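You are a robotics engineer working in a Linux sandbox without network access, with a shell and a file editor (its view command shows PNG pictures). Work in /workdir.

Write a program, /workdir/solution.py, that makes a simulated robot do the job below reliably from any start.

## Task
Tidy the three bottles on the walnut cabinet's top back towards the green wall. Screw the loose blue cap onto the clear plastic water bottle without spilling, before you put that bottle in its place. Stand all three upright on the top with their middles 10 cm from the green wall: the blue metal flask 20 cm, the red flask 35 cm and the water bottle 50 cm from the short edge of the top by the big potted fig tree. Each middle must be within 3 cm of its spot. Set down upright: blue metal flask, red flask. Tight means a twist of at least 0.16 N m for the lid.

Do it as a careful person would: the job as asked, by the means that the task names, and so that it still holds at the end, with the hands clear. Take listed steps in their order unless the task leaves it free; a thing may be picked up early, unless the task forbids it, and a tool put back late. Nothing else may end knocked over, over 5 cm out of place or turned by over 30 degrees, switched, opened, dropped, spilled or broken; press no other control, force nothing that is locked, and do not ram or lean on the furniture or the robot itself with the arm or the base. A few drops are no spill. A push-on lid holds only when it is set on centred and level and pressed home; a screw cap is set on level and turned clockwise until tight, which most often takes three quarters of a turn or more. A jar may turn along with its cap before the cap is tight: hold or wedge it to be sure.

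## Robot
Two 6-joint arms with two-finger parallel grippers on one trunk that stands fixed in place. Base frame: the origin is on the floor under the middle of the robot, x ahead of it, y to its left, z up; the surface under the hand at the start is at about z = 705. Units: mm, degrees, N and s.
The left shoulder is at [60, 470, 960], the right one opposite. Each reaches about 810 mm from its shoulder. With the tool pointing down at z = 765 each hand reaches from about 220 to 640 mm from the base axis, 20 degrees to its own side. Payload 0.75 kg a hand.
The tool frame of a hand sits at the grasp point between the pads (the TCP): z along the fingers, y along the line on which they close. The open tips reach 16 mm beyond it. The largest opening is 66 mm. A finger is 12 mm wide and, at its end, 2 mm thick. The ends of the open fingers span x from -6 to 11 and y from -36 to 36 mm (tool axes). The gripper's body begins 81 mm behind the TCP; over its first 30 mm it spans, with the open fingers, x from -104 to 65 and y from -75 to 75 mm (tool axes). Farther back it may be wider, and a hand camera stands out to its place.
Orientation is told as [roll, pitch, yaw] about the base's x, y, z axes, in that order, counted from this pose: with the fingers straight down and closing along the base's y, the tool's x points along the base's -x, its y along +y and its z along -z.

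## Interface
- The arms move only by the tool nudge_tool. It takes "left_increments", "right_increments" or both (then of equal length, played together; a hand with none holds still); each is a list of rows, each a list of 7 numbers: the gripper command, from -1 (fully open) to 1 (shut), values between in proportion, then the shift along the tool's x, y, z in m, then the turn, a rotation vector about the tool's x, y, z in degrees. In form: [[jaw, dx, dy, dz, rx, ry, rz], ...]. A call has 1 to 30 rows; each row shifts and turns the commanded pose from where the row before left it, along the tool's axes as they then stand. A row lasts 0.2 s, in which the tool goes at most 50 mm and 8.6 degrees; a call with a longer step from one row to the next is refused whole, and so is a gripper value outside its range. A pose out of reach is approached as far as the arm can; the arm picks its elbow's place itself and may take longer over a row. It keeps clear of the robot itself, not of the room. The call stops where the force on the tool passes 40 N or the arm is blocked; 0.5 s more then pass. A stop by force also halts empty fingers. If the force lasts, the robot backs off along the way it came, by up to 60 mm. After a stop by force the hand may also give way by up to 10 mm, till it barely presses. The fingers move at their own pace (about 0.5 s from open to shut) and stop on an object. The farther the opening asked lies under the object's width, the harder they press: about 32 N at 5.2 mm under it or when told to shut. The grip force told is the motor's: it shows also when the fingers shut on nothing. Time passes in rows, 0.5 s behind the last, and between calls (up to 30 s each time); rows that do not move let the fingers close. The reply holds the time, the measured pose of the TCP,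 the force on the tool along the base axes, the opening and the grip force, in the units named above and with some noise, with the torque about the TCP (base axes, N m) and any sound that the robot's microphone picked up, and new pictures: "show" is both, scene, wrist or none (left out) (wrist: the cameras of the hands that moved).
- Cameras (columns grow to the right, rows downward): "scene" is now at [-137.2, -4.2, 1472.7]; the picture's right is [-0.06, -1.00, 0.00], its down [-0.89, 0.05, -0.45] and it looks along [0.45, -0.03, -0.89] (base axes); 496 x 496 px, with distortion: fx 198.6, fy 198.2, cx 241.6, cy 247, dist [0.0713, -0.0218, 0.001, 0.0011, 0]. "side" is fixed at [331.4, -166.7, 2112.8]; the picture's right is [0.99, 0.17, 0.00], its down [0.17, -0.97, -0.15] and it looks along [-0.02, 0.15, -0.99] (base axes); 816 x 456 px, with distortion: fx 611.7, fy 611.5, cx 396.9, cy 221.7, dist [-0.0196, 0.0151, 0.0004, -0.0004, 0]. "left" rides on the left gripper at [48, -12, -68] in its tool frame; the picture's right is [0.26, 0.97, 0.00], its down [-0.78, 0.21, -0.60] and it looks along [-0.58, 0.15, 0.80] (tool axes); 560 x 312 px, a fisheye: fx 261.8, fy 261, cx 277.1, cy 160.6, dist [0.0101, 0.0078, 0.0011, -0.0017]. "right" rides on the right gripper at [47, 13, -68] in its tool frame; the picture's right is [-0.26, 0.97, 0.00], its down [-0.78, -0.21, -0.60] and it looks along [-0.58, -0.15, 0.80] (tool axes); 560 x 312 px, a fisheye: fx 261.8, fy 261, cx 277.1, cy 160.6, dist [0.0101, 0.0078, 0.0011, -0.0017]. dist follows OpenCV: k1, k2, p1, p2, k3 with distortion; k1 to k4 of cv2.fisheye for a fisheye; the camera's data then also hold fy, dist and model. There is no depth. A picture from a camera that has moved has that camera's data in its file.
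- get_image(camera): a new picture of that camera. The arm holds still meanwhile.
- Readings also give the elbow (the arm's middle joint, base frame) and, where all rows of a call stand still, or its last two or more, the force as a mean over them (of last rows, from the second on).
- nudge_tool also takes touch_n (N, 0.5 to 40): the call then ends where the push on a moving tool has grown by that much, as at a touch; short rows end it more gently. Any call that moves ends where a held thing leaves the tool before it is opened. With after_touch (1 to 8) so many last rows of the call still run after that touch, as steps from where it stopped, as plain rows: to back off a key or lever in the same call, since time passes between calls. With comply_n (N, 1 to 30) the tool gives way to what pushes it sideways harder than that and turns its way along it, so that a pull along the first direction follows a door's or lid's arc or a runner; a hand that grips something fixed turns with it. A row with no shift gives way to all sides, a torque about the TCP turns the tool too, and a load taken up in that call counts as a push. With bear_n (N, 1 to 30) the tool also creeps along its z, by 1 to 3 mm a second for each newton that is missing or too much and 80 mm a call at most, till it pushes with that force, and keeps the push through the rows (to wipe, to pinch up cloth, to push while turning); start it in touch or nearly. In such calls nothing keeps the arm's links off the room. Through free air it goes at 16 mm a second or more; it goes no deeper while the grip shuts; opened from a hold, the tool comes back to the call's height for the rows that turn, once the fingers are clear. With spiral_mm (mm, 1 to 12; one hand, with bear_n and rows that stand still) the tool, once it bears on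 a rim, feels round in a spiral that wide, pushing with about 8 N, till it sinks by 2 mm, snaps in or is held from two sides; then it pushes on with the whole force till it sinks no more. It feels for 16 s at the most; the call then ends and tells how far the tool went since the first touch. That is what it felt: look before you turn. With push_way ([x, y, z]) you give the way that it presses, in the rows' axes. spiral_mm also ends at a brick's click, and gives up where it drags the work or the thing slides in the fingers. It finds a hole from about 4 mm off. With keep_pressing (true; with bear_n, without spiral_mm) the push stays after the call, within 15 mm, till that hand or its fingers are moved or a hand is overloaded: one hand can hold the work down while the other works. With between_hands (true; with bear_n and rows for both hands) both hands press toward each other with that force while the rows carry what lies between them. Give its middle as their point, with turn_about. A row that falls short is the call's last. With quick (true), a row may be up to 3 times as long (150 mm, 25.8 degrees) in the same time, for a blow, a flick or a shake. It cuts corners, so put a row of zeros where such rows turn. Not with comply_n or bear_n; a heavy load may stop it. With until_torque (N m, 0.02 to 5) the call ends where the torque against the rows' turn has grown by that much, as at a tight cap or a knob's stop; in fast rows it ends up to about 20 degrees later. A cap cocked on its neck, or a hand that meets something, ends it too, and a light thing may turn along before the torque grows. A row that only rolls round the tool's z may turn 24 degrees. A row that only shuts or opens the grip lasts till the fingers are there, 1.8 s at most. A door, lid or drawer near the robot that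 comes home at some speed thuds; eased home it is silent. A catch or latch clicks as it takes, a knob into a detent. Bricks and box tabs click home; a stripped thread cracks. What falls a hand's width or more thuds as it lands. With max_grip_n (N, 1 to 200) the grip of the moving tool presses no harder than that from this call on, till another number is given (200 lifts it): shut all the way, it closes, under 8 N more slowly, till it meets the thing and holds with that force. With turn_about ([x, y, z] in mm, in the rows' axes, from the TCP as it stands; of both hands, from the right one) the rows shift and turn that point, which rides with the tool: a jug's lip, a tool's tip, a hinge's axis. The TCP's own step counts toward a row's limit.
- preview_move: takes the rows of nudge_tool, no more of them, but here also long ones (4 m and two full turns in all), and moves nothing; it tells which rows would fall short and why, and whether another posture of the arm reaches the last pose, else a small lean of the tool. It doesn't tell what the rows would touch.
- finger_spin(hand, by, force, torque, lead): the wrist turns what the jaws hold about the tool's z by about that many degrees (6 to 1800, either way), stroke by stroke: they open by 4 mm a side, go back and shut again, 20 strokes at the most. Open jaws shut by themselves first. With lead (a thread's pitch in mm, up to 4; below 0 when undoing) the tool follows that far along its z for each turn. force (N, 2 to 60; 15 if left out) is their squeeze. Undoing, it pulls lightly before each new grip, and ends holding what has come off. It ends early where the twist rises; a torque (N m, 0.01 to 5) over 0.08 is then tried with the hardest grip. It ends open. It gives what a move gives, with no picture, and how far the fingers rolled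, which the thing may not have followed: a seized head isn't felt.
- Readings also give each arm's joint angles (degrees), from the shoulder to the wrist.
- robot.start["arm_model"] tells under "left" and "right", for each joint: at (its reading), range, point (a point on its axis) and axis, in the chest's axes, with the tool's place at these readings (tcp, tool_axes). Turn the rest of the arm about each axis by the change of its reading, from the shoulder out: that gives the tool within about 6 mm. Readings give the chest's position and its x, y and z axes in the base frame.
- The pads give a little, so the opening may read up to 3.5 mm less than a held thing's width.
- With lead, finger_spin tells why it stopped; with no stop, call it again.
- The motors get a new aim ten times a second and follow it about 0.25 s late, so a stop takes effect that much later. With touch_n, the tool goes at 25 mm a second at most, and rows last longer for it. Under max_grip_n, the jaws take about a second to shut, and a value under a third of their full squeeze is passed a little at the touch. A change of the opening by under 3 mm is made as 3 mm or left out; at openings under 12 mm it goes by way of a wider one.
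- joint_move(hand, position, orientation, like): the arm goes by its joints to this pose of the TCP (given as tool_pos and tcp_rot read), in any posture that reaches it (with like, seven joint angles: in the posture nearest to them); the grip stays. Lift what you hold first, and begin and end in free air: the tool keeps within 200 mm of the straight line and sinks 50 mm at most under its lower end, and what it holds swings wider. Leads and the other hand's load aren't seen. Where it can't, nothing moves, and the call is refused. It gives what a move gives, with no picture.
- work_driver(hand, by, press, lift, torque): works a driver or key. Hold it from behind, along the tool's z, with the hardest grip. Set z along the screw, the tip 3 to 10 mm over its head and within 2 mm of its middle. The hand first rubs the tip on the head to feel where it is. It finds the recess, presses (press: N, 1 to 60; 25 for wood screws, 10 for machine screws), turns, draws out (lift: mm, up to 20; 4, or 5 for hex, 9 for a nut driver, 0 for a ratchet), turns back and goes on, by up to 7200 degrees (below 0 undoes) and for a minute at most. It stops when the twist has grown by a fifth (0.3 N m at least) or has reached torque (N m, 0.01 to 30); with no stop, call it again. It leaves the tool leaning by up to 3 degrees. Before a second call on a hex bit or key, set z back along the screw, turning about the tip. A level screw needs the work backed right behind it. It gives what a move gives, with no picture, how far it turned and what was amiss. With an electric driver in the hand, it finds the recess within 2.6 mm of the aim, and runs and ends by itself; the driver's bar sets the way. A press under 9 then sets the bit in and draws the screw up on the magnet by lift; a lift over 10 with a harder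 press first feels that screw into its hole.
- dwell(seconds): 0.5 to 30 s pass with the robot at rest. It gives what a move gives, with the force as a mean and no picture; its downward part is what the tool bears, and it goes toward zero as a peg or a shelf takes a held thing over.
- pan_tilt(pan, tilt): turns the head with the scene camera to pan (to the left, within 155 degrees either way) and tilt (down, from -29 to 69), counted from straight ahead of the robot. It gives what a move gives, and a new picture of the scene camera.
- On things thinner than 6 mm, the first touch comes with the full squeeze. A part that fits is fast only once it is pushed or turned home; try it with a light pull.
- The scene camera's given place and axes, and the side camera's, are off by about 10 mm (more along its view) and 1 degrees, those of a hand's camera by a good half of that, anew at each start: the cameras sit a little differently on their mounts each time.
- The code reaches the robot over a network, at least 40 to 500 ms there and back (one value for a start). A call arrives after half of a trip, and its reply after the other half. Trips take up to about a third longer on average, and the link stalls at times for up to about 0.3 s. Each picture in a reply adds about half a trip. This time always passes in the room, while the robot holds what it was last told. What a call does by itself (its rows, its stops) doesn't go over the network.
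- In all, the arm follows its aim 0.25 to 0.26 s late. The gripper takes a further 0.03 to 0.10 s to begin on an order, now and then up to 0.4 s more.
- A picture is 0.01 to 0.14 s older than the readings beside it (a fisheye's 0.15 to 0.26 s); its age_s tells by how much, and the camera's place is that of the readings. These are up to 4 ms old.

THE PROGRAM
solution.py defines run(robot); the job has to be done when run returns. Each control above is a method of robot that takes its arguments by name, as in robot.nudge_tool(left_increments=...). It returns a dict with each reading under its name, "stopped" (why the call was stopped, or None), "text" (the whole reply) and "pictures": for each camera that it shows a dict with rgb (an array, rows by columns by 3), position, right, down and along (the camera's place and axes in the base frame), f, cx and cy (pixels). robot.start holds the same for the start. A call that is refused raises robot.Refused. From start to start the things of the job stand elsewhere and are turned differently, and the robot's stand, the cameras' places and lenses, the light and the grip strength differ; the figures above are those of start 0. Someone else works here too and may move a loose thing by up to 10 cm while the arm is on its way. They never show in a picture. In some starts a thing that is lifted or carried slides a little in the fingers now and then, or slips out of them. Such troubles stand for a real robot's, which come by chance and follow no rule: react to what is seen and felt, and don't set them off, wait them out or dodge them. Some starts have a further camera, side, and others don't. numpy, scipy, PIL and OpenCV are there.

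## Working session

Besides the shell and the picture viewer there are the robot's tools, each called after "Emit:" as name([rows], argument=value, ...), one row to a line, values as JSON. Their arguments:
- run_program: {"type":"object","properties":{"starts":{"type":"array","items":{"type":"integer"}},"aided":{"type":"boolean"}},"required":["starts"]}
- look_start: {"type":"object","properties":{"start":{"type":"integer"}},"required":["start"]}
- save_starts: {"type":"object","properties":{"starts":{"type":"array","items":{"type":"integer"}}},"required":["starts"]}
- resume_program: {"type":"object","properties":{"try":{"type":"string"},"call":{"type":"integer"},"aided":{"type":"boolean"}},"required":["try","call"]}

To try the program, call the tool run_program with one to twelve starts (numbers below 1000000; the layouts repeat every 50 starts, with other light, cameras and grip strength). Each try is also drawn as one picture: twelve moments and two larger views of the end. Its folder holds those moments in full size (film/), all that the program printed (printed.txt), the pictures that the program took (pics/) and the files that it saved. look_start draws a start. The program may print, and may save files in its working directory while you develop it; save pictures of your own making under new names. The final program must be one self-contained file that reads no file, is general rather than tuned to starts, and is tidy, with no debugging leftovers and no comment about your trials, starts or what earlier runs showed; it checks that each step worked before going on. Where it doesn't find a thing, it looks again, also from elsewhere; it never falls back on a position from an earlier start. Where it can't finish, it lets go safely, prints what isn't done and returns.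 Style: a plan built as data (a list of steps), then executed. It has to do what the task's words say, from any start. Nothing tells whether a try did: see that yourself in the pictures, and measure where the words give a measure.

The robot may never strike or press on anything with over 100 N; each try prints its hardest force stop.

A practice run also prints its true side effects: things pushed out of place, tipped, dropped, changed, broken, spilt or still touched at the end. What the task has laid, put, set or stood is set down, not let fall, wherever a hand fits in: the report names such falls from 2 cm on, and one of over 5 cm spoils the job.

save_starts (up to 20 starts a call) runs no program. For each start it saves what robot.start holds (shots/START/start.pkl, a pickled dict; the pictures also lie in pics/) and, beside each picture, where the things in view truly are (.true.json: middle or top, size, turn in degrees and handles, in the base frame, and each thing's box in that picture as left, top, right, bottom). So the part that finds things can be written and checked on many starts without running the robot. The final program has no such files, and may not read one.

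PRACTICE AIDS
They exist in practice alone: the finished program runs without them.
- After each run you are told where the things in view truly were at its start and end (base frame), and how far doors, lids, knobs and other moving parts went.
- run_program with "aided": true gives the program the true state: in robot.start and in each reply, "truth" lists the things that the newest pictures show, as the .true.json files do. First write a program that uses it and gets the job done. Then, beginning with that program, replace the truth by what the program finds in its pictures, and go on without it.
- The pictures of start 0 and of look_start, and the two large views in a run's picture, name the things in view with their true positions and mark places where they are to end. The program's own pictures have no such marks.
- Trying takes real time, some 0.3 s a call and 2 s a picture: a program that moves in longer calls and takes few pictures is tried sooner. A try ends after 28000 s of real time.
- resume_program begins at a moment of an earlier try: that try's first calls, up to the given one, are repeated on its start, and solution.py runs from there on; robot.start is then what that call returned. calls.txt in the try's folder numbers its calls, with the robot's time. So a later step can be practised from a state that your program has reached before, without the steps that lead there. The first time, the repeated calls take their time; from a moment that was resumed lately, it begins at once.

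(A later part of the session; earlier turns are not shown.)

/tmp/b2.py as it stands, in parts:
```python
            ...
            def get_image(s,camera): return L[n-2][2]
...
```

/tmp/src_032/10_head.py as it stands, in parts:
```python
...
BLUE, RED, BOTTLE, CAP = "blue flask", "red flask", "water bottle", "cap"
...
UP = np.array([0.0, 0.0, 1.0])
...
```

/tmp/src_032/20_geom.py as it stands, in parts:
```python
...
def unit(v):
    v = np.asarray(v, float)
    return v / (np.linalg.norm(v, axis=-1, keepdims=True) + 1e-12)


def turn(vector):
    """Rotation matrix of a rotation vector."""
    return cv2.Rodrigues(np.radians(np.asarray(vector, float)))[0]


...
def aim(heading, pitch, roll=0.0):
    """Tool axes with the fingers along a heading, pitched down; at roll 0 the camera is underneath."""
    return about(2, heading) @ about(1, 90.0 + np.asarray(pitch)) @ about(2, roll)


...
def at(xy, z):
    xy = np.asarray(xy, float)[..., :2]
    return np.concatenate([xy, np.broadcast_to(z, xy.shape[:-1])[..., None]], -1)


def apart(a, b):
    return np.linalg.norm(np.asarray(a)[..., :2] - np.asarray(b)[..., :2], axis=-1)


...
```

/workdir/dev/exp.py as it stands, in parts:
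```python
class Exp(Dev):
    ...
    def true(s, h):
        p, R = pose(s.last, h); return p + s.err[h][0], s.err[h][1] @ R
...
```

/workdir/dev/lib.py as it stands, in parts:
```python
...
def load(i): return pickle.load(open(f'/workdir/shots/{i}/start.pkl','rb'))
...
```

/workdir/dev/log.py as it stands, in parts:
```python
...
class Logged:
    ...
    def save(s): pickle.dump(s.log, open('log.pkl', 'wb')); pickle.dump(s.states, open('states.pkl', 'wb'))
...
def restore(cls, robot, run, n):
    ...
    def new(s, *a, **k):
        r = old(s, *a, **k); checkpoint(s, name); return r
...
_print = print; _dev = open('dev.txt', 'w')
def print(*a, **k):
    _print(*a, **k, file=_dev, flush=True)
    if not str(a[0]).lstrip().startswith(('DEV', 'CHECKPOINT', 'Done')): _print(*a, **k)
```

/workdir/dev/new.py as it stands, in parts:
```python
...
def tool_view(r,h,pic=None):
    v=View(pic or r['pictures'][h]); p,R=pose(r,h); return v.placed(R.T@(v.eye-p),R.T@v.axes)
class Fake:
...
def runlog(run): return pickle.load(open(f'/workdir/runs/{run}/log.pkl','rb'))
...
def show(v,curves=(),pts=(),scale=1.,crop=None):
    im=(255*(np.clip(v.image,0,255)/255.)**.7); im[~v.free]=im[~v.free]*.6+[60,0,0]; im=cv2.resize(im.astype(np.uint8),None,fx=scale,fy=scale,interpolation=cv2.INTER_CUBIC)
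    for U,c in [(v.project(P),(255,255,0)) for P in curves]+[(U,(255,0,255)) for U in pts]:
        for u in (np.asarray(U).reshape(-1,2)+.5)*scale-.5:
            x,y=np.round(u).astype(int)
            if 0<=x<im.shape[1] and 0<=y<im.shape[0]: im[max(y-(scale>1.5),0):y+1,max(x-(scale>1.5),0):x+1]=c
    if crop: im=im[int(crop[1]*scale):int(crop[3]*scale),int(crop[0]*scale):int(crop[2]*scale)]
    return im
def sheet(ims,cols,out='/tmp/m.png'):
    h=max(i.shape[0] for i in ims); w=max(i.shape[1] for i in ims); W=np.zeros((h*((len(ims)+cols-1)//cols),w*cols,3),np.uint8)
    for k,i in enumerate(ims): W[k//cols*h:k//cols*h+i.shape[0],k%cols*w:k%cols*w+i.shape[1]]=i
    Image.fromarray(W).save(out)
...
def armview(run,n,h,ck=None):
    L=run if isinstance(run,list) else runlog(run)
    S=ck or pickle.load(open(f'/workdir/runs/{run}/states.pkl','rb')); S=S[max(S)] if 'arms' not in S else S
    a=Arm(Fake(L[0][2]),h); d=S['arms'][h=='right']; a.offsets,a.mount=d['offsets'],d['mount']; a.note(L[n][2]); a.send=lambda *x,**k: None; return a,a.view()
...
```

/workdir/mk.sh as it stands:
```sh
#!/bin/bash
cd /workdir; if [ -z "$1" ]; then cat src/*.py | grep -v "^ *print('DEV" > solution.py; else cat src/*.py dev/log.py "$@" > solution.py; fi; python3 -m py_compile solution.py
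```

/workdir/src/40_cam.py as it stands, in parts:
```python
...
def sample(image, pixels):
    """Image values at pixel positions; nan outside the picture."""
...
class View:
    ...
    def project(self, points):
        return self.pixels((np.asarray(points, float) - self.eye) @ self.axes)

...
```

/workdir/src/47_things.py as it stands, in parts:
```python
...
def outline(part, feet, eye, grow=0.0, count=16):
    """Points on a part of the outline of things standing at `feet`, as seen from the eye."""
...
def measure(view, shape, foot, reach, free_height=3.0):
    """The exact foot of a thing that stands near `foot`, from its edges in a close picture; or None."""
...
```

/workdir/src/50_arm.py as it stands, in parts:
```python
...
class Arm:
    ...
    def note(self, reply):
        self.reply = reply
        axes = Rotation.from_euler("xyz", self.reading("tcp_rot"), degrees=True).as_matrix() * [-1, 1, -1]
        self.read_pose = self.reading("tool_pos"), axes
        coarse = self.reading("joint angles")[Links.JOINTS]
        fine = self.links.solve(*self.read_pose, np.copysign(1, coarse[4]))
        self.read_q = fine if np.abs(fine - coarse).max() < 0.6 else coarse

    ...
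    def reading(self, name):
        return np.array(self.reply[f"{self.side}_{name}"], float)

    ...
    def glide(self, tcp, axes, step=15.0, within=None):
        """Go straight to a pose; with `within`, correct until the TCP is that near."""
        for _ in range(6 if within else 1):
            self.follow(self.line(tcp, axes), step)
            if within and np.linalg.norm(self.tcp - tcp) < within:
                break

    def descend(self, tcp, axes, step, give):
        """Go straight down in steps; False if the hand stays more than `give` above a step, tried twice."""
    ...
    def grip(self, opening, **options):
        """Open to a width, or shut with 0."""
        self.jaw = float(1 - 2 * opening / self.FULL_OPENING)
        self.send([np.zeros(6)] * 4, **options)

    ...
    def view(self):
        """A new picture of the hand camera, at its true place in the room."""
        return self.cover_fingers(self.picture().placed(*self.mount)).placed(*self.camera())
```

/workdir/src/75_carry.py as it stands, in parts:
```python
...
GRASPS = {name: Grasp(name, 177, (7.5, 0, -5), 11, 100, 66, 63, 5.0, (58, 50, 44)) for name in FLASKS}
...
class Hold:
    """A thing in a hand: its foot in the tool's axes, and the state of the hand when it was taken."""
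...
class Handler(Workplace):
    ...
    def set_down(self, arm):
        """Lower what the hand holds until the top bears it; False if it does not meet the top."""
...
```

```bash
cd /workdir && cat > /tmp/rel.py <<'E'
exec(open('/workdir/dev/new.py').read())
import re
np.set_printoptions(precision=1,suppress=True,linewidth=250)
out=[]
for run in sorted(glob.glob('/workdir/runs/03[2-9]*')):
    L=pickle.load(open(run+'/log.pkl','rb')); S=pickle.load(open(run+'/states.pkl','rb')); S=S[max(S)]
    for h in ('left','right'):
        R=[(n,k,r) for n,(name,k,r) in enumerate(L) if name=='nudge_tool' and h+'_increments' in k]
        for i in range(1,len(R)-3):
            a,b=R[i-1][2],R[i][2]
            if R[i-1][1][h+'_increments'][0][0]==1 and R[i][1][h+'_increments'][0][0]<0 and 60<a[h+'_opening']<64.5:
                P=np.array([R[j][2][h+'_tool_pos'] for j in range(i-1,i+4)]); F=np.array([R[j][2][h+'_force'] for j in range(i-1,i+4)])
                rot=np.array(b[h+'_tcp_rot'])
                snd=[l for j in range(i,i+4) for l in R[j][2]['text'].split('\n') if 'thud' in l or 'sound' in l]
                print(run[-8:],h[0],R[i][0],'open %.1f'%a[h+'_opening'],[R[j][2][h+'_opening'] for j in range(i,i+4)],'ff',[R[j][2][h+'_finger_force'] for j in range(i,i+4)],'d',P[1]-P[0],P[2]-P[1],'z2 %.1f'%P[3][2],'Fz',F[1:,2],snd)
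E
python3 /tmp/rel.py
```

```text
_start14 l 222 open 61.0 [65.9, 65.9, 65.9, 65.9] ff [0.1, 0.0, 0.1, 0.1] d [-0.7  0.4 -0.8] [ 1.   0.6 18.6] z2 953.9 Fz [1.8 0.9 3.3 3.7] []
_start14 r 280 open 61.0 [65.9, 65.9, 65.9, 65.9] ff [0.1, 0.1, 0.1, 0.0] d [ 0.  -0.6 -0.2] [-1.3 -0.2 20.2] z2 953.4 Fz [-0.4 -0.8  1.7  5.8] []
_start17 l 261 open 61.4 [65.9, 65.9, 65.9, 65.9] ff [0.2, 0.1, 0.2, 0.0] d [ 0.2  0.5 -0.3] [-1.6  0.7 27.2] z2 956.7 Fz [ 2.7 -0.1  1.5 -3. ] []
_start17 l 312 open 61.3 [65.9, 65.9, 65.9, 65.9] ff [0.0, 0.0, 0.0, 0.1] d [-0.4  0.1 -0.3] [-1.4  1.6 16.7] z2 953.9 Fz [-0.2 -4.   2.  -4.3] []
_start18 l 243 open 62.2 [65.9, 65.9, 65.9, 65.9] ff [0.2, 0.1, 0.0, 0.0] d [ 0.1  1.3 -1. ] [ 0.1  0.5 24.7] z2 958.9 Fz [ 1.4  0.8 -1.7  1.9] []
_start18 r 303 open 61.0 [65.9, 65.9, 65.9, 65.9] ff [0.0, 0.1, 0.1, 0.0] d [-1.7 -1.5 -3.6] [-0.9  0.  26.8] z2 955.4 Fz [-0.5  0.1 -1.2  4. ] []
_start19 l 85 open 62.6 [66.0, 66.0, 66.0, 66.0] ff [0.1, 0.1, 0.2, 0.1] d [-0.2  0.2  0. ] [-0.9  0.  15.2] z2 950.8 Fz [-1.4 -4.9 -2.2  2.7] []
_start19 l 211 open 60.5 [66.0, 66.0, 66.0, 66.0] ff [0.0, 0.0, 0.1, 0.1] d [-0.9  0.1 -0.4] [ 1.1 -0.5 24. ] z2 951.3 Fz [-0.2  1.8 -1.4 -3.1] []
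_start19 l 253 open 61.2 [66.0, 66.0, 66.0, 66.0] ff [0.0, 0.1, 0.1, 0.0] d [ 0.  -0.2 -0.1] [ 0.4 -0.4 23.3] z2 949.4 Fz [ 1.  -2.8 -4.4  3.4] []
_start19 l 379 open 61.2 [66.0, 66.0, 66.0, 66.0] ff [0.1, 0.1, 0.2, 0.1] d [ 0.4 -0.2  0.4] [-1.2  0.2 18. ] z2 949.3 Fz [ 1.9 -5.7 -3.   3.3] []
_start20 l 281 open 61.4 [65.9, 65.9, 65.9, 65.9] ff [0.1, 0.0, 0.1, 0.0] d [-1.4  0.4 -1.1] [-2.2  1.3 17.8] z2 948.7 Fz [-0.4 -2.8 -5.4 -2.3] []
_start20 l 330 open 60.6 [65.9, 65.9, 65.9, 65.9] ff [0.0, 0.0, 0.1, 0.1] d [-1.7 -0.3 -1.3] [-2.8  2.1 13.5] z2 951.7 Fz [-0.9 -5.8 -0.7  3.5] []
_start21 l 120 open 62.1 [66.1, 66.1, 66.1, 66.1] ff [0.1, 0.0, 0.0, 0.1] d [-1.1  1.  -0.8] [-1.1  0.3 22.3] z2 953.8 Fz [-1.6 -0.5 -3.  -0.1] []
_start21 l 247 open 61.2 [66.1, 66.1, 66.1, 66.1] ff [0.1, 0.0, 0.0, 0.0] d [-2.   0.8 -1.7] [-1.5  0.2 27.2] z2 956.7 Fz [-0.9 -3.6  2.3 -7.6] []
_start21 l 292 open 62.3 [66.1, 66.1, 66.1, 66.1] ff [0.0, 0.0, 0.0, 0.0] d [-0.9 -0.2 -0.5] [-0.9 -0.7 17.8] z2 952.0 Fz [ 0.4 -1.5 -1.2  3.6] []
_start21 l 333 open 60.6 [66.1, 66.1, 66.1, 66.1] ff [0.0, 0.0, 0.0, 0.1] d [-0.4  0.5 -0.3] [-1.5  0.5 22.9] z2 951.2 Fz [-0.6 -0.7 -0.5  0.4] []
_start22 l 119 open 61.9 [66.1, 66.1, 66.1, 66.1] ff [0.1, 0.0, 0.0, 0.0] d [0.9 0.5 0.2] [ 0.6 -1.7 27. ] z2 953.8 Fz [ 0.7 -0.9  1.1 -9.8] []
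_start22 l 371 open 61.6 [66.1, 66.1, 66.1, 66.1] ff [0.0, 0.2, 0.0, 0.1] d [ 0.3  2.5 -1.8] [-1.4 -1.2  9.6] z2 949.4 Fz [ 2.9 -4.9 -1.5  1. ] []
_start22 l 408 open 63.1 [66.1, 66.1, 66.1, 66.1] ff [0.0, 0.0, 0.1, 0.0] d [ 0.1  1.  -0.2] [-0.4 -1.4 25.7] z2 957.7 Fz [ 0.   0.6 -1.  -2.9] []
_start22 l 461 open 61.6 [66.1, 66.1, 66.1, 66.1] ff [0.0, 0.0, 0.0, 0.1] d [ 0.  -0.1  0.1] [-1.   0.4 13. ] z2 954.5 Fz [ 0.9 -4.9  1.4 -6.6] []
_start15 l 230 open 61.0 [65.9, 65.9, 65.9, 65.9] ff [0.0, 0.0, 0.0, 0.1] d [ 0.5  1.9 -1.4] [ 0.6  0.3 17.1] z2 957.6 Fz [ 1.  -2.7  0.9  0.2] []
_start15 r 277 open 61.6 [65.9, 65.9, 65.9, 65.9] ff [0.0, 0.1, 0.1, 0.1] d [-0.5 -0.3 -0.6] [ 1.   1.8 27.4] z2 953.4 Fz [-0.6  0.8  0.6  3.7] []
_start23 l 262 open 61.0 [66.0, 66.0, 66.0, 66.0] ff [0.0, 0.0, 0.1, 0.0] d [-0.1  0.5 -0.2] [ 2.5  0.2 33.1] z2 959.6 Fz [ 1.6  1.6  2.2 -1.5] []
_start23 l 317 open 61.2 [66.0, 66.0, 66.0, 66.0] ff [0.0, 0.1, 0.0, 0.0] d [-2.2 -1.5 -0.8] [-0.3  0.7 18.3] z2 951.6 Fz [ 1.5 -0.1 -3.7 -1.2] []
_start25 l 256 open 61.0 [65.9, 65.9, 65.9, 65.9] ff [0.1, 0.0, 0.2, 0.0] d [-0.2 -0.8  0.4] [-0.3 -1.9 18.4] z2 951.5 Fz [ 0.6 -0.8  0.6  1.6] []
_start25 l 316 open 60.7 [65.9, 65.9, 65.9, 65.9] ff [0.2, 0.0, 0.1, 0.1] d [-0.9 -0.4 -0.7] [-4.4  0.2 11. ] z2 949.6 Fz [-2.3 -3.7  1.9 -6.5] []
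_start25 r 91 open 61.0 [65.9, 65.9, 65.9, 65.9] ff [0.0, 0.1, 0.0, 0.0] d [-0.7 -1.4 -1.6] [-0.4 -2.3  6.2] z2 959.2 Fz [ 0.1 -6.4 -5.  -1.6] []
_start26 l 246 open 61.2 [65.9, 65.9, 65.9, 65.9] ff [0.0, 0.1, 0.0, 0.0] d [-0.5 -0.6  0.1] [ 1.3 -0.5 29.7] z2 960.5 Fz [-0.8 -1.3  1.3  0.5] []
_start26 r 298 open 60.4 [65.9, 65.9, 65.9, 65.9] ff [0.0, 0.1, 0.0, 0.1] d [ 0.2 -1.5 -0.9] [-0.2 -1.  20.4] z2 944.6 Fz [-1.4 -0.2  0.  -2.1] []
_start27 l 134 open 60.9 [66.0, 66.0, 66.0, 66.0] ff [0.1, 0.1, 0.2, 0.0] d [-1.   0.2 -0.5] [-0.8 -0.9 32.5] z2 957.5 Fz [ 1.9  2.9 -1.3 -1.6] []
_start27 l 265 open 60.7 [66.0, 66.0, 66.0, 66.0] ff [0.0, 0.1, 0.0, 0.1] d [-1.5  0.5 -1.3] [-0.6  1.4 25.7] z2 955.4 Fz [ 0.8  0.8 -4.6  1.1] []
_start27 l 326 open 61.4 [66.0, 66.0, 66.0, 66.0] ff [0.0, 0.1, 0.1, 0.0] d [-2.7  0.3 -2.2] [-3.  -0.7  7.1] z2 944.2 Fz [ 3.1 -3.8  3.3  4.7] []
_start28 l 213 open 61.4 [65.9, 65.9, 65.9, 65.9] ff [0.1, 0.1, 0.0, 0.1] d [-0.4 -0.6  0. ] [ 1.6 -0.2 29.8] z2 956.8 Fz [-1.2  3.2 -2.8 -2.6] []
_start28 l 279 open 61.2 [65.9, 65.9, 65.9, 65.9] ff [0.2, 0.1, 0.1, 0.1] d [-0.7  0.8 -0.5] [-1.3  2.1 13.4] z2 951.1 Fz [ 0.1 -5.9  5.   2.3] []
_start29 l 254 open 61.7 [66.0, 66.0, 66.0, 66.0] ff [0.0, 0.1, 0.0, 0.1] d [-0.4  0.5 -0.6] [ 0.4  0.2 20.3] z2 956.9 Fz [ 0.5 -3.1 -3.8  5.4] []
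_start29 r 87 open 61.1 [66.0, 66.0, 66.0, 66.0] ff [0.1, 0.0, 0.0, 0.0] d [-0.8  0.1 -0.2] [-3.2 -0.2 18.5] z2 957.7 Fz [ 1.9 -5.3 -1.2 -2.3] []
_start29 r 342 open 61.1 [66.0, 66.0, 66.0, 66.0] ff [0.1, 0.1, 0.1, 0.1] d [-0.9 -0.2 -1.2] [-1.  -0.5 24.4] z2 958.8 Fz [ 1.9 -1.3  2.1  4.9] []
_start30 l 255 open 62.2 [66.0, 66.0, 66.0, 66.0] ff [0.0, 0.0, 0.0, 0.1] d [-0.2 -0.3  0. ] [ 0.6  0.3 23.9] z2 957.0 Fz [-1.3 -2.4 -1.6  1.8] []
_start30 l 292 open 61.0 [66.0, 66.0, 66.0, 66.0] ff [0.1, 0.1, 0.1, 0.0] d [-0.3 -0.4  0. ] [-0.2  0.4 25.3] z2 958.8 Fz [-2.4 -2.5 -1.5 -0.5] []
_start30 r 94 open 61.5 [66.0, 66.0, 66.0, 66.0] ff [0.0, 0.0, 0.0, 0.0] d [-1.2 -1.1 -1.5] [ 0.8 -0.1 21. ] z2 955.7 Fz [ 0.2  0.3 -0.3  3. ] []
_start30 r 341 open 61.2 [66.0, 66.0, 66.0, 66.0] ff [0.1, 0.0, 0.0, 0.1] d [-0.4 -1.5 -1.8] [-1.1 -2.3 19.5] z2 955.8 Fz [-0.6 -2.2  2.5  0.9] []
_start31 l 245 open 61.5 [66.0, 66.0, 66.0, 66.0] ff [0.0, 0.1, 0.0, 0.0] d [-1.2  0.3 -1.1] [ 1.6 -1.5 28.6] z2 957.9 Fz [-1.6  0.7 -2.3  0.9] []
_start31 l 285 open 62.7 [66.0, 66.0, 66.0, 66.0] ff [0.0, 0.0, 0.0, 0.0] d [-1.9  1.1 -2.3] [-1.5  0.2 26. ] z2 957.8 Fz [ 1.6 -0.7 -0.6 -0.4] []
_start31 l 339 open 61.0 [66.0, 66.0, 66.0, 66.0] ff [0.1, 0.0, 0.1, 0.0] d [-0.5 -0.6 -0.1] [-0.7 -0.6 17.2] z2 955.1 Fz [ 1.4 -4.3 -2.7  1.6] []
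_start32 l 279 open 61.5 [66.0, 66.0, 66.0, 66.0] ff [0.0, 0.1, 0.0, 0.0] d [-0.2 -0.1  0.1] [ 1.2 -2.7 31.3] z2 955.4 Fz [-1.2  2.  -2.8 -0.8] []
_start32 l 336 open 61.4 [66.0, 66.0, 66.0, 66.0] ff [0.1, 0.0, 0.2, 0.0] d [-2.9 -0.2 -2.4] [-2.4  0.8 17.2] z2 949.7 Fz [ 0.  -2.2  3.7  1.4] []
_start33 l 138 open 61.6 [65.9, 65.9, 65.9, 65.9] ff [0.0, 0.1, 0.0, 0.1] d [-1.6  1.5 -1.6] [-0.7  0.5 19.8] z2 958.6 Fz [-0.3 -1.2 -0.2  4.9] []
_start33 l 291 open 61.4 [65.9, 65.9, 65.9, 65.9] ff [0.1, 0.0, 0.0, 0.1] d [-0.1  0.6 -0.4] [-1.1 -0.1 22.3] z2 962.6 Fz [ 1.7 -4.6 -1.3 -1.7] []
_start33 l 336 open 61.2 [65.9, 65.9, 65.9, 65.9] ff [0.1, 0.0, 0.1, 0.1] d [-0.7  0.3 -0.7] [-0.3  0.1 22.1] z2 956.3 Fz [ 0.3 -0.4 -3.3 -5.9] []
_start34 l 132 open 61.0 [66.0, 66.0, 66.0, 66.0] ff [0.0, 0.0, 0.1, 0.0] d [-0.2  0.1 -0.1] [ 2.6 -0.8 25.3] z2 952.2 Fz [-1.   2.  -5.4 -0.4] []
_start34 l 282 open 61.2 [66.0, 66.0, 66.0, 66.0] ff [0.1, 0.1, 0.1, 0.0] d [ 0.2 -0.1  0. ] [-0.8  0.4 18.9] z2 948.0 Fz [ 3.  -3.3  0.5 -2.4] []
start119 l 86 open 62.3 [65.9, 65.9, 65.9, 65.9] ff [0.0, 0.0, 0.1, 0.1] d [-0.3  0.5 -0.1] [-1.9  1.6 16.9] z2 949.5 Fz [-1.7 -3.6  0.1  2.8] []
start119 l 225 open 61.4 [65.9, 65.9, 65.9, 65.9] ff [0.1, 0.0, 0.1, 0.0] d [ 0.1 -0.1 -0.1] [ 0.3  0.1 19.8] z2 949.9 Fz [ 1.9 -0.1 -2.9  3.5] []
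start119 l 274 open 60.8 [65.9, 65.9, 65.9, 65.9] ff [0.0, 0.0, 0.1, 0.1] d [ 0.3  0.4 -0.2] [ 0.5  0.  19.7] z2 952.4 Fz [ 0.1 -0.9 -1.2 -2.2] []
start204 l 89 open 62.3 [66.1, 66.1, 66.1, 66.1] ff [0.1, 0.1, 0.1, 0.0] d [-1.   0.7 -0.7] [-0.5  0.1 18.2] z2 955.5 Fz [ 3.1 -4.1 -0.4 -0.7] []
start204 l 218 open 61.2 [66.1, 66.1, 66.1, 66.1] ff [0.1, 0.1, 0.0, 0.0] d [-0.3  0.3 -0.5] [-0.4  0.3 20.9] z2 957.8 Fz [ 1.2 -3.  -3.1 -2.4] []
_start35 l 222 open 61.9 [66.1, 66.1, 66.1, 66.1] ff [0.1, 0.0, 0.0, 0.0] d [-0.5  0.5 -0.5] [ 0.9  0.7 31.3] z2 957.4 Fz [-2.8 -3.9 -6.8 -8.4] []
_start36 l 247 open 61.8 [65.9, 65.9, 65.9, 65.9] ff [0.0, 0.0, 0.1, 0.0] d [-0.4 -0.3 -0.2] [ 1.   1.2 28.9] z2 956.4 Fz [ 1.1 -1.5 -0.7 -7. ] []
_start36 l 305 open 61.0 [65.9, 65.9, 65.9, 65.9] ff [0.0, 0.0, 0.1, 0.2] d [-0.8  0.5 -1.1] [-1.1  1.9 14.3] z2 947.9 Fz [ 1.4 -3.3  2.6  3.6] []
start360 l 74 open 62.2 [66.0, 66.0, 66.0, 66.0] ff [0.0, 0.1, 0.1, 0.1] d [-0.6  1.2 -0.8] [ 2.2  0.9 24.2] z2 949.5 Fz [-2.1 -3.7 -2.5 -1. ] []
start360 l 120 open 61.0 [66.0, 66.0, 66.0, 66.0] ff [0.1, 0.1, 0.0, 0.1] d [-2.  -0.7 -0.6] [-0.9  0.6 20.9] z2 955.9 Fz [ 0.8 -1.9  3.4 -4.9] []
start360 l 250 open 61.2 [66.0, 66.0, 66.0, 66.0] ff [0.1, 0.1, 0.1, 0.0] d [-0.1  0.6 -0.6] [ 0.   1.1 24.6] z2 949.0 Fz [ 0.5 -2.3 -2.5  1.2] []
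start360 r 309 open 61.2 [66.0, 66.0, 66.0, 66.0] ff [0.1, 0.0, 0.1, 0.0] d [-0.2  0.4  0.1] [ 0.3 -0.6 25. ] z2 959.2 Fz [ 0.6 -1.7 -1.6  0.8] []
_start37 l 91 open 61.4 [66.0, 66.0, 66.0, 66.0] ff [0.0, 0.0, 0.1, 0.1] d [-0.2  0.1 -0.2] [-0.5 -0.6 25.9] z2 959.8 Fz [-1.   0.6  0.5 -4.1] []
_start37 l 279 open 62.2 [66.0, 66.0, 66.0, 66.0] ff [0.0, 0.0, 0.2, 0.0] d [ 0.1  1.5 -0.9] [ 0.9  1.6 15.1] z2 949.0 Fz [ 1.4 -3.6  1.1  3.8] []
_start37 l 341 open 62.2 [66.0, 66.0, 66.0, 66.0] ff [0.0, 0.1, 0.1, 0.0] d [ 0.5  0.3 -1.1] [ 0.4  0.  15. ] z2 948.5 Fz [ 1.7  1.9 -3.4 -0.9] []
_start38 l 262 open 61.9 [66.0, 66.0, 66.0, 66.0] ff [0.1, 0.0, 0.0, 0.1] d [-1.3  0.3 -0.5] [-3.4  0.9 20.5] z2 956.2 Fz [-0.5 -3.6 -3.5 -6.5] []
_start38 l 331 open 61.2 [66.0, 66.0, 66.0, 66.0] ff [0.0, 0.1, 0.1, 0.0] d [-1.6  0.3 -0.7] [-0.6 -1.1 20.3] z2 954.1 Fz [-0.8 -3.3 -2.5 -4.6] []
_start38 l 387 open 61.0 [66.0, 66.0, 66.0, 66.0] ff [0.0, 0.1, 0.0, 0.2] d [-1.5  0.2 -1.4] [ 0.3  0.1 19.8] z2 950.6 Fz [-0.7 -3.9 -2.7  0.8] []
_start39 l 88 open 61.1 [65.9, 65.9, 65.9, 65.9] ff [0.0, 0.1, 0.0, 0.0] d [-0.3 -0.1 -0.1] [ 0.7 -2.2 27.4] z2 957.6 Fz [ 2.5 -0.2  2.8  4.7] []
_start39 l 256 open 61.8 [65.9, 65.9, 65.9, 65.9] ff [0.0, 0.1, 0.1, 0.1] d [-0.1  0.5 -0.4] [-1.2  1.2 22.3] z2 956.1 Fz [-0.3 -2.5  1.5  2.5] []
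_start39 l 299 open 62.4 [65.9, 65.9, 65.9, 65.9] ff [0.0, 0.1, 0.0, 0.2] d [-0.6 -0.4  0.5] [-0.8  0.1 23.4] z2 960.1 Fz [ 0.9 -3.6 -4.7  1.7] []
_start39 l 338 open 62.7 [65.9, 65.9, 65.9, 65.9] ff [0.1, 0.0, 0.1, 0.1] d [-0.3 -0.3  0.1] [ 0.6 -0.8 26.8] z2 958.9 Fz [ 0.9 -2.   3.1  2.4] []
_start39 l 382 open 61.1 [65.9, 65.9, 65.9, 65.9] ff [0.1, 0.0, 0.1, 0.1] d [-0.4  0.7 -0.1] [-1.   1.  24.2] z2 953.9 Fz [-1.  -4.1 -2.4  4.1] []
start414 l 215 open 61.0 [65.9, 65.9, 65.9, 65.9] ff [0.1, 0.0, 0.0, 0.1] d [-0.9  0.4 -1.6] [-1.6  2.1 11.8] z2 953.9 Fz [ 2.4 -5.3  2.6  0. ] []
start414 r 271 open 61.2 [65.9, 65.9, 65.9, 65.9] ff [0.0, 0.0, 0.1, 0.0] d [-1.3  0.1 -0.9] [-1.1 -2.1 14. ] z2 955.9 Fz [ 0.1 -3.6 -0.4  2.4] []
start572 l 254 open 60.5 [66.0, 66.0, 66.0, 66.0] ff [0.2, 0.1, 0.2, 0.0] d [-0.2 -0.4  0.1] [-0.3  1.9 30.9] z2 959.6 Fz [-1.1 -0.9  2.8 -0.7] []
start572 r 313 open 61.2 [66.0, 66.0, 66.0, 66.0] ff [0.1, 0.1, 0.1, 0.1] d [-1.7 -2.  -4.4] [-0.7 -0.4 22.2] z2 955.5 Fz [ 2.4 -2.6 -4.9  0.3] []
```

```bash
cd /workdir && python3 - <<'E'
import json,glob
for t in json.load(open('/workdir/shots/0/pics/000_scene.true.json'))['things']: print(t)
E
sed -n 255,268p runs/035_start38/calls.txt | cut -c1-150; ls dev; cat dev/moved.py | head -30; tail -5 runs/035_start38/printed.txt
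```

```text
{'name': 'vacuum flask', 'centre': [388.0, 123.0, 806.0], 'size': [66.0, 66.0, 203.0], 'yaw': 4.0, 'tilt': 0, 'foot_top_z': [705.0, 908.0], 'box': [192, 193, 215, 227]}
{'name': 'narrow walnut top', 'top': [410.0, 69.0, 705.0], 'size': [653.0, 364.0], 'yaw': -90.0}
{'name': 'vacuum flask', 'centre': [342.0, -34.0, 806.0], 'size': [66.0, 66.0, 203.0], 'yaw': 63.0, 'tilt': 0, 'foot_top_z': [705.0, 908.0], 'box': [233, 203, 251, 234]}
{'name': 'water bottle', 'centre': [340.0, -124.0, 811.0], 'size': [64.0, 64.0, 213.0], 'yaw': -90.0, 'tilt': 0, 'foot_top_z': [705.0, 918.0], 'box': [255, 192, 273, 232]}
{'name': 'flask cap', 'centre': [388.0, 123.0, 906.0], 'size': [66.0, 66.0, 41.0], 'yaw': 4.0, 'tilt': 0, 'foot_top_z': [885.0, 926.0], 'box': [188, 180, 208, 201]}
{'name': 'flask cap', 'centre': [342.0, -34.0, 906.0], 'size': [66.0, 66.0, 41.0], 'yaw': 63.0, 'tilt': 0, 'foot_top_z': [885.0, 926.0], 'box': [232, 188, 251, 209]}
{'name': 'lid', 'centre': [300.0, -222.0, 711.0], 'size': [32.0, 32.0, 13.0], 'yaw': -90.0, 'tilt': 0, 'foot_top_z': [705.0, 718.0], 'box': [281, 229, 288, 236]}
{'name': 'dark cloth', 'centre': [404.0, -503.0, 721.0], 'corners': [[501.0, -462.0, 710.0], [366.0, -441.0, 706.0], [333.0, -540.0, 721.0], [461.0, -610.0, 706.0]], 'top_z': 754.0, 'own_corners': [[384.0, -483.0, 706.0], [333.0, -540.0, 721.0], [461.0, -610.0, 706.0], [463.0, -463.0, 706.0]], 'lies_open': 0.37, 'box': [322, 194, 361, 224]}
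255 460.5 s nudge_tool
256 462.4 s nudge_tool
257 464.0 s nudge_tool
258 464.8 s nudge_tool
259 467.1 s nudge_tool
260 468.7 s nudge_tool
261 470.1 s nudge_tool
262 471.5 s nudge_tool
263 473.5 s nudge_tool
264 475.4 s nudge_tool
265 478.8 s nudge_tool
266 478.9 s get_image
267 479.8 s nudge_tool
268 480.6 s nudge_tool
base.py
cam.py
design.py
e1.py
e2.py
e3.py
e4.py
e5.py
e6.py
e7.py
e8.py
e9.py
ed.py
exp.py
feas.py
fing.py
fingerfit.py
fingerfit2.py
full.py
fuzz.py
kin.py
layouts.pkl
lib.py
log.py
mont.py
mounts.pkl
moved.py
new.py
plansim.py
posefit.py
poses.pkl
rep.py
sight.pkl
state4.pkl
vis.py
x1.py
x2.py
x3.py
x4.py
x5.py
x6.py
x7.py
x8.py
x9.py
y1.py
_survey = Workplace.survey
_rng = np.random.default_rng(); _state = dict(last=False, n=0)
def survey(self):
    _survey(self)
    if _state['last'] or _state['n'] >= 5: _state['last'] = False; return
    if CAP in self.loose: name = [CAP, BOTTLE, RED, CAP, BOTTLE][_rng.integers(5)]
    else:
        off = [n for n in FROM_EDGE if apart(self.room.things[n], self.room.goal(n)) > 15]
        if not off: return
        name = off[0] if _rng.random() < .6 else off[_rng.integers(len(off))]
    for _ in range(200):
        xy = self.room.things[name] + _rng.uniform(30, 100) * level(_rng.uniform(0, 360))[:2]
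        if self.room.elbow_room(name, xy) > 20 and self.room.from_edge(xy) > 60:
            print('FAKE move', name, 'believed', xy, 'truly', self.room.things[name]); self.room.things[name] = xy; _state.update(last=True, n=_state['n'] + 1); return
Workplace.survey = survey
Trouble: the left arm was stopped: out of reach.
Trouble: the blue flask was not found.
END t 746.7 calls 436
```

```bash
cd /workdir && cat > dev/r1.py <<'E'
def replayed(robot, run, ck, n):
    w = restore(Job, robot, run, ck); L = pickle.load(open(f'/workdir/runs/{run}/log.pkl', 'rb')); robot.log = L[:n + 1]
    for name, k, r in L[ck + 1:n + 1]:
        for a in w.arms:
            for row in k.get(a.side + '_increments', []):
                a.jaw = row[0]; row = np.array(row[1:]); tcp, axes = a.command; a.command = tcp + axes @ row[:3] * 1000, axes @ turn(row[3:])
            if 'left_tool_pos' in r: a.note(r)
    return w
def flask(w, near):
    r = w.robot.get_image(camera='scene'); T = r['truth']; T = T['things'] if isinstance(T, dict) else T
    T = [t for t in T if t['name'] in ('vacuum flask', 'flask cap') and apart(t['centre'], near) < 60]
    return [(t['centre'], t['tilt']) for t in T]
def run(robot):
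    robot = Logged(robot); w = replayed(robot, '035_start38', 213, 261); a = w.left; near = a.tcp
    _print('q', a.q, 'tcp', a.tcp, 'axes', a.axes, flask(w, near))
    a.grip(66); _print('open', a.tcp, flask(w, near)); a.view()
    tcp, axes = a.tcp, a.axes
    for h in range(8, 90, 8):
        a.glide(tcp + h * UP, axes, 8); _print(h, a.tcp, a.reading('force'), flask(w, near))
        if h % 24 == 0: a.view()
    robot.save()
E
./mk.sh dev/r1.py
```

```text
(no output)
```

Emit:
resume_program(try="035_start38", call=261, aided=true)

```text
start 38: the program ran to its end; ended at 494 s after 29 calls; force stops 0; side effects: none; picture: runs/036_start38/film.png
truly, at the start (base frame, mm): vacuum flask middle [289.0, 226.0, 806.0], turned -121.0 degrees; narrow walnut top top [410.0, 69.0, 705.0], turned -90.0 degrees; vacuum flask middle [323.0, 75.0, 806.0], turned 62.0 degrees; water bottle middle [390.0, -109.0, 811.0], turned 176.0 degrees; flask cap middle [289.0, 226.0, 906.0], turned -121.0 degrees; flask cap middle [323.0, 75.0, 906.0], turned 62.0 degrees; lid middle [300.0, -116.0, 711.0], turned -90.0 degrees
truly, at the end (base frame, mm): vacuum flask middle [507.0, 192.0, 806.0], turned -106.0 degrees; narrow walnut top top [410.0, 69.0, 705.0], turned -90.0 degrees; vacuum flask middle [323.0, 75.0, 806.0], turned 62.0 degrees; water bottle middle [423.0, -126.0, 811.0], turned 170.0 degrees; flask cap middle [507.0, 192.0, 906.0], turned -106.0 degrees; flask cap middle [323.0, 75.0, 906.0], turned 62.0 degrees; lid middle [423.0, -126.0, 915.0], turned -168.0 degrees; dark cloth middle [404.0, -503.0, 721.0], its own corners [[384.0, -483.0, 706.0], [333.0, -540.0, 721.0], [461.0, -610.0, 706.0], [463.0, -463.0, 706.0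]], 37% lying open
q [ 31.3  22.2 101.4   0.6  22.6  -0.5] tcp [511.9 194.4 883. ] axes [[-0.7  0.5  0.5]
 [ 0.4  0.9 -0.3]
 [-0.6 -0.  -0.8]] [([506.0, 195.0, 807.0], 2), ([503.0, 196.0, 907.0], 2)]
open [510.8 195.  882.3] [([508.0, 194.0, 806.0], 0), ([508.0, 194.0, 906.0], 0)]
8 [509.9 195.6 896.2] [ 7.6 -1.6  1.8] [([508.0, 194.0, 807.0], 0), ([508.0, 193.0, 906.0], 0)]
16 [507.6 196.9 894.4] [ 5.3 -2.6 -0.8] [([508.0, 194.0, 807.0], 0), ([507.0, 193.0, 906.0], 0)]
24 [508.1 195.2 902.7] [ 3.9 -1.7 -1.9] [([507.0, 192.0, 807.0], 0), ([508.0, 192.0, 906.0], 0)]
32 [509.7 194.6 914.4] [ 7.9 -3.4  0.6] [([507.0, 190.0, 807.0], 1), ([509.0, 191.0, 906.0], 1)]
40 [509.4 194.9 922. ] [ 3.  -1.2 -1.7] [([507.0, 192.0, 807.0], 0), ([507.0, 192.0, 906.0], 0)]
48 [511.8 193.6 932.9] [12.3 -5.5  2.6] [([507.0, 192.0, 807.0], 0), ([507.0, 192.0, 906.0], 0)]
56 [510.6 195.4 938.9] [11.4 -6.4  2.3] [([507.0, 192.0, 807.0], 0), ([508.0, 193.0, 906.0], 0)]
64 [509.8 197.6 943.6] [ 8.4 -3.7 -2.1] [([507.0, 193.0, 807.0], 1), ([507.0, 195.0, 906.0], 1)]
72 [512.7 195.4 956.4] [11.4 -5.9  3.1] [([507.0, 192.0, 806.0], 0), ([507.0, 192.0, 906.0], 0)]
80 [511.  194.2 962.7] [11.3 -7.6  3.7] [([507.0, 192.0, 806.0], 0), ([507.0, 192.0, 906.0], 0)]
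88 [511.  196.1 971.4] [10.2 -6.6  3. ] [([507.0, 192.0, 806.0], 0), ([507.0, 192.0, 906.0], 0)]
```

```bash
cd /workdir && python3 - <<'E'
s=open('dev/r1.py').read().split('def run(')[0]
open('dev/rbase.py','w').write(s)
open('dev/r2.py','w').write('''
def run(robot):
    robot = Logged(robot); w = replayed(robot, '035_start38', 213, 261); a = w.left; near = a.tcp
    L = pickle.load(open('/workdir/runs/035_start38/log.pkl', 'rb'))
    for n in (262, 263, 264):
        r = robot.nudge_tool(**L[n][1], show='both'); T = r['truth']; T = T['things'] if isinstance(T, dict) else T
        _print(n, r['left_tool_pos'], L[n][2]['left_tool_pos'], [(t['centre'], t['tilt']) for t in T if t['name'] in ('vacuum flask', 'flask cap') and apart(t['centre'], near) < 60])
    for k in range(3):
        robot.dwell(seconds=1); _print(flask(w, near))
    robot.save()
''')
E
./mk.sh dev/rbase.py dev/r2.py
```

```text
(no output)
```

Emit:
resume_program(try="035_start38", call=261, aided=true)

```text
start 38: the program ran to its end; ended at 481 s after 9 calls; force stops 0; side effects: flask/cap is still touched; picture: runs/037_start38/film.png
truly, at the start (base frame, mm): vacuum flask middle [289.0, 226.0, 806.0], turned -121.0 degrees; narrow walnut top top [410.0, 69.0, 705.0], turned -90.0 degrees; vacuum flask middle [323.0, 75.0, 806.0], turned 62.0 degrees; water bottle middle [390.0, -109.0, 811.0], turned 176.0 degrees; flask cap middle [289.0, 226.0, 906.0], turned -121.0 degrees; flask cap middle [323.0, 75.0, 906.0], turned 62.0 degrees; lid middle [300.0, -116.0, 711.0], turned -90.0 degrees
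truly, at the end (base frame, mm): vacuum flask middle [517.0, 195.0, 868.0], turned -101.0 degrees; narrow walnut top top [410.0, 69.0, 705.0], turned -90.0 degrees; vacuum flask middle [323.0, 75.0, 806.0], turned 62.0 degrees; water bottle middle [423.0, -126.0, 811.0], turned 170.0 degrees; flask cap middle [512.0, 191.0, 967.0], turned -101.0 degrees; flask cap middle [323.0, 75.0, 906.0], turned 62.0 degrees; lid middle [423.0, -126.0, 915.0], turned -168.0 degrees; dark cloth middle [404.0, -503.0, 721.0], its own corners [[384.0, -483.0, 706.0], [333.0, -540.0, 721.0], [461.0, -610.0, 706.0], [463.0, -463.0, 706.0]], 37% lying open
262 [513.5, 203.0, 881.0] [513.3, 202.8, 881.1] [([508.0, 194.0, 806.0], 0), ([508.0, 194.0, 906.0], 0)]
263 [510.1, 204.1, 901.7] [509.9, 203.7, 901.6] [([513.0, 197.0, 815.0], 4), ([509.0, 192.0, 914.0], 4)]
264 [513.0, 200.4, 955.9] [512.9, 200.7, 956.2] [([517.0, 194.0, 869.0], 4), ([512.0, 190.0, 968.0], 4)]
[([517.0, 195.0, 868.0], 4), ([512.0, 190.0, 968.0], 4)]
[([517.0, 195.0, 868.0], 4), ([512.0, 190.0, 967.0], 4)]
[([517.0, 195.0, 868.0], 4), ([512.0, 191.0, 967.0], 4)]
```

```bash
cd /workdir && cat > dev/r3.py <<'E'
def run(robot):
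    robot = Logged(robot); w = replayed(robot, '035_start38', 213, 261); a = w.left; near = a.tcp
    rng = np.random.default_rng(1); grasp = GRASPS[BLUE]; axes0 = aim(-31, 58); fwd = unit(axes0[:, 2] * [1, 1, 0]); side = axes0[:, 1]
    def state():
        r = a.view(); T = a.reply['truth']; T = T['things'] if isinstance(T, dict) else T
        T = [t for t in T if t['name'] == 'flask cap' and apart(t['centre'], a.tcp) < 70]
        return (np.array(T[0]['centre']), T[0]['tilt']) if T else (None, None)
    for trial in range(26):
        new = trial % 2 == 0
        if trial:
            foot = at(c, 706.5); tcp = grasp.tcp(foot, axes0); hover = at(tcp + 11 * fwd, 957)
            a.glide(hover, axes0, 5, within=1.2); foot = measure(a.view(), BLUE, foot, 24)
            if foot is None: _print('lost'); break
            tcp = grasp.tcp(foot, axes0); a.glide(at(tcp + 11 * fwd, 957), axes0, 5, within=1.2)
            a.descend(tcp + 11 * fwd + 16.5 * UP, axes0, 20, 6); a.descend(tcp, axes0, 10, 6); a.grip(0)
            a.hold = Hold(BLUE, a.axes.T @ (foot - a.tcp), a.tcp, axes0, a.lead.copy(), a.opening); a.load = 5.
            if trial % 2: eps, bias = rng.uniform(-3.5, 3.5), rng.uniform(-3, 3, 2)
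            axes = turn(eps * fwd) @ axes0
            a.glide(at([505, 196], tcp[2] + 15), axes, 5); w.set_down(a); a.lead = a.hold.lead
        else: eps, bias = 0, np.zeros(2)
        a.grip(66); a.hold = None; a.load = 0; tcp, axes = a.tcp + bias[0] * side + bias[1] * fwd, a.axes; out = []
        for k in range(3):
            if new or k:
                a.glide(tcp + 11 * fwd + 6 * UP, axes, 5); a.glide(tcp + 11 * fwd + 35 * UP, axes, 8); out.append(state()); n1 = len(robot.log) - 1
                if out[-1][0] is not None and out[-1][0][2] < 912: a.glide(at(tcp + 11 * fwd, 957), axes, 12); out.append(state())
            else:
                a.glide(tcp + 25 * UP, axes, 8); out.append(state()); n1 = len(robot.log) - 1
                if out[-1][0] is not None and out[-1][0][2] < 912: a.glide(at(tcp, 957), axes, 20); out.append(state())
            c = out[-1][0]
            if c is None or c[2] < 912: break
            a.glide(tcp, axes, 5)
        _print(trial, 'new' if new else 'old', 'eps %.1f' % eps, bias, '#', n1, [(None if p is None else p.tolist(), t) for p, t in out])
        if c is None: break
        a.glide(at(a.tcp, 957), axes0, 8)
    robot.save()
E
./mk.sh dev/rbase.py dev/r3.py
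```

```text
(no output)
```

Emit:
resume_program(try="035_start38", call=261, aided=true)

```text
start 38: the program ran to its end; ended at 1397 s after 578 calls; force stops 0; side effects: none; picture: runs/038_start38/film.png
truly, at the start (base frame, mm): vacuum flask middle [289.0, 226.0, 806.0], turned -121.0 degrees; narrow walnut top top [410.0, 69.0, 705.0], turned -90.0 degrees; vacuum flask middle [323.0, 75.0, 806.0], turned 62.0 degrees; water bottle middle [390.0, -109.0, 811.0], turned 176.0 degrees; flask cap middle [289.0, 226.0, 906.0], turned -121.0 degrees; flask cap middle [323.0, 75.0, 906.0], turned 62.0 degrees; lid middle [300.0, -116.0, 711.0], turned -90.0 degrees
truly, at the end (base frame, mm): vacuum flask middle [502.0, 172.0, 806.0], turned -112.0 degrees; narrow walnut top top [410.0, 69.0, 705.0], turned -90.0 degrees; vacuum flask middle [323.0, 75.0, 806.0], turned 62.0 degrees; water bottle middle [423.0, -126.0, 811.0], turned 170.0 degrees; flask cap middle [502.0, 172.0, 906.0], turned -112.0 degrees; flask cap middle [323.0, 75.0, 906.0], turned 62.0 degrees; lid middle [423.0, -126.0, 915.0], turned -168.0 degrees; dark cloth middle [404.0, -503.0, 721.0], its own corners [[384.0, -483.0, 706.0], [333.0, -540.0, 721.0], [461.0, -610.0, 706.0], [463.0, -463.0, 706.0]], 37% lying open
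0 new eps 0.0 [0. 0.] # 265 [([508.0, 193.0, 906.0], 1), ([510.0, 195.0, 906.0], 0)]
1 old eps 0.1 [ 2.7 -2.1] # 289 [([507.0, 192.0, 906.0], 0), ([507.0, 193.0, 906.0], 0)]
2 new eps 0.1 [ 2.7 -2.1] # 314 [([510.0, 191.0, 906.0], 1), ([508.0, 189.0, 906.0], 0)]
3 old eps 3.1 [-1.1 -0.5] # 335 [([505.0, 195.0, 907.0], 3), ([512.0, 203.0, 906.0], 0)]
4 new eps 3.1 [-1.1 -0.5] # 359 [([509.0, 190.0, 907.0], 3), ([516.0, 198.0, 906.0], 0)]
5 old eps 2.3 [-0.5  0.3] # 379 [([508.0, 191.0, 907.0], 2), ([514.0, 197.0, 906.0], 0)]
6 new eps 2.3 [-0.5  0.3] # 401 [([508.0, 193.0, 907.0], 2), ([513.0, 199.0, 906.0], 0)]
7 old eps -3.3 [1.5 0.2] # 424 [([511.0, 188.0, 908.0], 6), ([500.0, 169.0, 906.0], 0)]
8 new eps -3.3 [1.5 0.2] # 448 [([503.0, 187.0, 907.0], 2), ([499.0, 178.0, 906.0], 0)]
9 old eps -1.2 [ 1.7 -1.2] # 468 [([503.0, 191.0, 907.0], 1), ([501.0, 186.0, 906.0], 0)]
10 new eps -1.2 [ 1.7 -1.2] # 490 [([507.0, 189.0, 907.0], 2), ([506.0, 183.0, 906.0], 0)]
11 old eps -0.3 [-2.2 -0.6] # 517 [([501.0, 187.0, 906.0], 1), ([504.0, 191.0, 906.0], 0)]
12 new eps -0.3 [-2.2 -0.6] # 543 [([507.0, 188.0, 906.0], 1), ([510.0, 192.0, 906.0], 0)]
13 old eps -2.1 [-1.4  1.5] # 568 [([510.0, 188.0, 908.0], 5), ([508.0, 183.0, 906.0], 0)]
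14 new eps -2.1 [-1.4  1.5] # 594 [([505.0, 188.0, 907.0], 1), ([503.0, 184.0, 906.0], 0)]
15 old eps -1.5 [-0.1  2.9] # 613 [([506.0, 189.0, 907.0], 1), ([504.0, 184.0, 906.0], 0)]
16 new eps -1.5 [-0.1  2.9] # 637 [([508.0, 186.0, 907.0], 1), ([508.0, 182.0, 906.0], 0)]
17 old eps 3.2 [1.3 0.2] # 660 [([510.0, 192.0, 907.0], 2), ([516.0, 199.0, 906.0], 0)]
18 new eps 3.2 [1.3 0.2] # 683 [([511.0, 192.0, 907.0], 2), ([517.0, 198.0, 906.0], 0)]
19 old eps -1.6 [-2.   2.8] # 704 [([502.0, 189.0, 906.0], 0), ([501.0, 186.0, 906.0], 0)]
20 new eps -1.6 [-2.   2.8] # 726 [([509.0, 187.0, 906.0], 0), ([509.0, 187.0, 906.0], 0)]
21 old eps 0.1 [-2.3  0.7] # 747 [([508.0, 183.0, 908.0], 4), ([508.0, 177.0, 906.0], 0)]
22 new eps 0.1 [-2.3  0.7] # 771 [([506.0, 190.0, 906.0], 0), ([508.0, 191.0, 906.0], 0)]
23 old eps 1.9 [0.7 2.5] # 790 [([510.0, 186.0, 907.0], 3), ([516.0, 196.0, 906.0], 0)]
24 new eps 1.9 [0.7 2.5] # 811 [([512.0, 192.0, 907.0], 1), ([516.0, 196.0, 906.0], 0)]
25 old eps -3.2 [ 0.2 -0.2] # 836 [([508.0, 189.0, 908.0], 6), ([502.0, 172.0, 906.0], 0)]
```

```bash
cd /workdir && cat > /tmp/chk.py <<'E'
exec(open('/workdir/dev/new.py').read())
np.set_printoptions(precision=2,suppress=True,linewidth=250)
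S=pickle.load(open('runs/035_start38/states.pkl','rb'))[213]
ims=[]
def go(L,n,foot):
    a,v=armview(L,n,'left',S)
    out=[];C=[]
    for h in (6,12,18):
        mark=outline(("near",BLUE,33,221+h),foot,v.eye)[:10]; C.append(mark)
        out.append(np.nan_to_num(sample(v.colours[BLUE].astype(np.float32),v.project(mark))).mean())
    print(n,a.tcp,np.array(out)); im=show(v,C); cv2.putText(im,str(n),(5,20),0,.6,(255,255,0),2); return im
L=runlog('038_start38')
for n in (265,314,359,401,448,490,543,594,637,683,726,771,811):
    ims.append(go(L,n,np.array([505,196,706.5])))
    m=[k for k in range(n+1,n+4) if L[k][2].get('pictures')][0]
    im=go(L,m,np.array([505,196,706.5]))
    if n<400: ims.append(im)
L=runlog('037_start38')
ims=ims[:9]+[go(L,n,np.array([505,196,706.5])) for n in (262,263,264)]
sheet(ims,3)
E
python3 /tmp/chk.py
```

```text
265 [518.31 189.21 921.9 ] [0. 0. 0.]
267 [519.87 189.29 960.34] [0. 0. 0.]
314 [518.85 190.3  917.91] [0. 0. 0.]
316 [519.67 191.   958.12] [0. 0. 0.]
359 [520.06 185.06 921.7 ] [0. 0. 0.]
361 [519.11 185.51 956.38] [0.1  0.   0.09]
401 [521.61 185.32 922.45] [0. 0. 0.]
403 [520.07 186.17 957.84] [0. 0. 0.]
448 [519.9  183.42 919.1 ] [0. 0. 0.]
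450 [519.66 185.98 957.38] [0. 0. 0.]
490 [521.31 186.82 916.63] [0. 0. 0.]
492 [519.95 187.49 956.4 ] [0. 0. 0.]
543 [517.47 185.1  919.51] [0. 0. 0.]
545 [518.78 185.77 955.85] [0.1 0.  0. ]
594 [521.24 185.57 921.12] [0. 0. 0.]
596 [520.15 185.33 958.05] [0. 0. 0.]
637 [521.62 184.09 920.37] [0. 0. 0.]
639 [522.38 183.85 956.84] [0. 0. 0.]
683 [523.18 186.32 920.63] [0. 0. 0.]
685 [525.01 186.24 956.51] [0. 0. 0.]
726 [520.91 182.92 918.15] [0. 0. 0.]
728 [524.4  183.17 958.2 ] [0. 0. 0.]
771 [520.27 183.35 921.83] [0. 0. 0.]
773 [518.14 184.63 957.59] [0.1 0.  0. ]
811 [523.4  187.12 917.09] [0. 0. 0.]
813 [524.53 186.41 959.26] [0. 0. 0.]
262 [510.85 195.03 882.35] [0. 0. 0.]
263 [508.07 197.21 902.98] [0.3 0.  0. ]
264 [511.89 195.27 957.07] [0.76 0.71 0.8 ]
```

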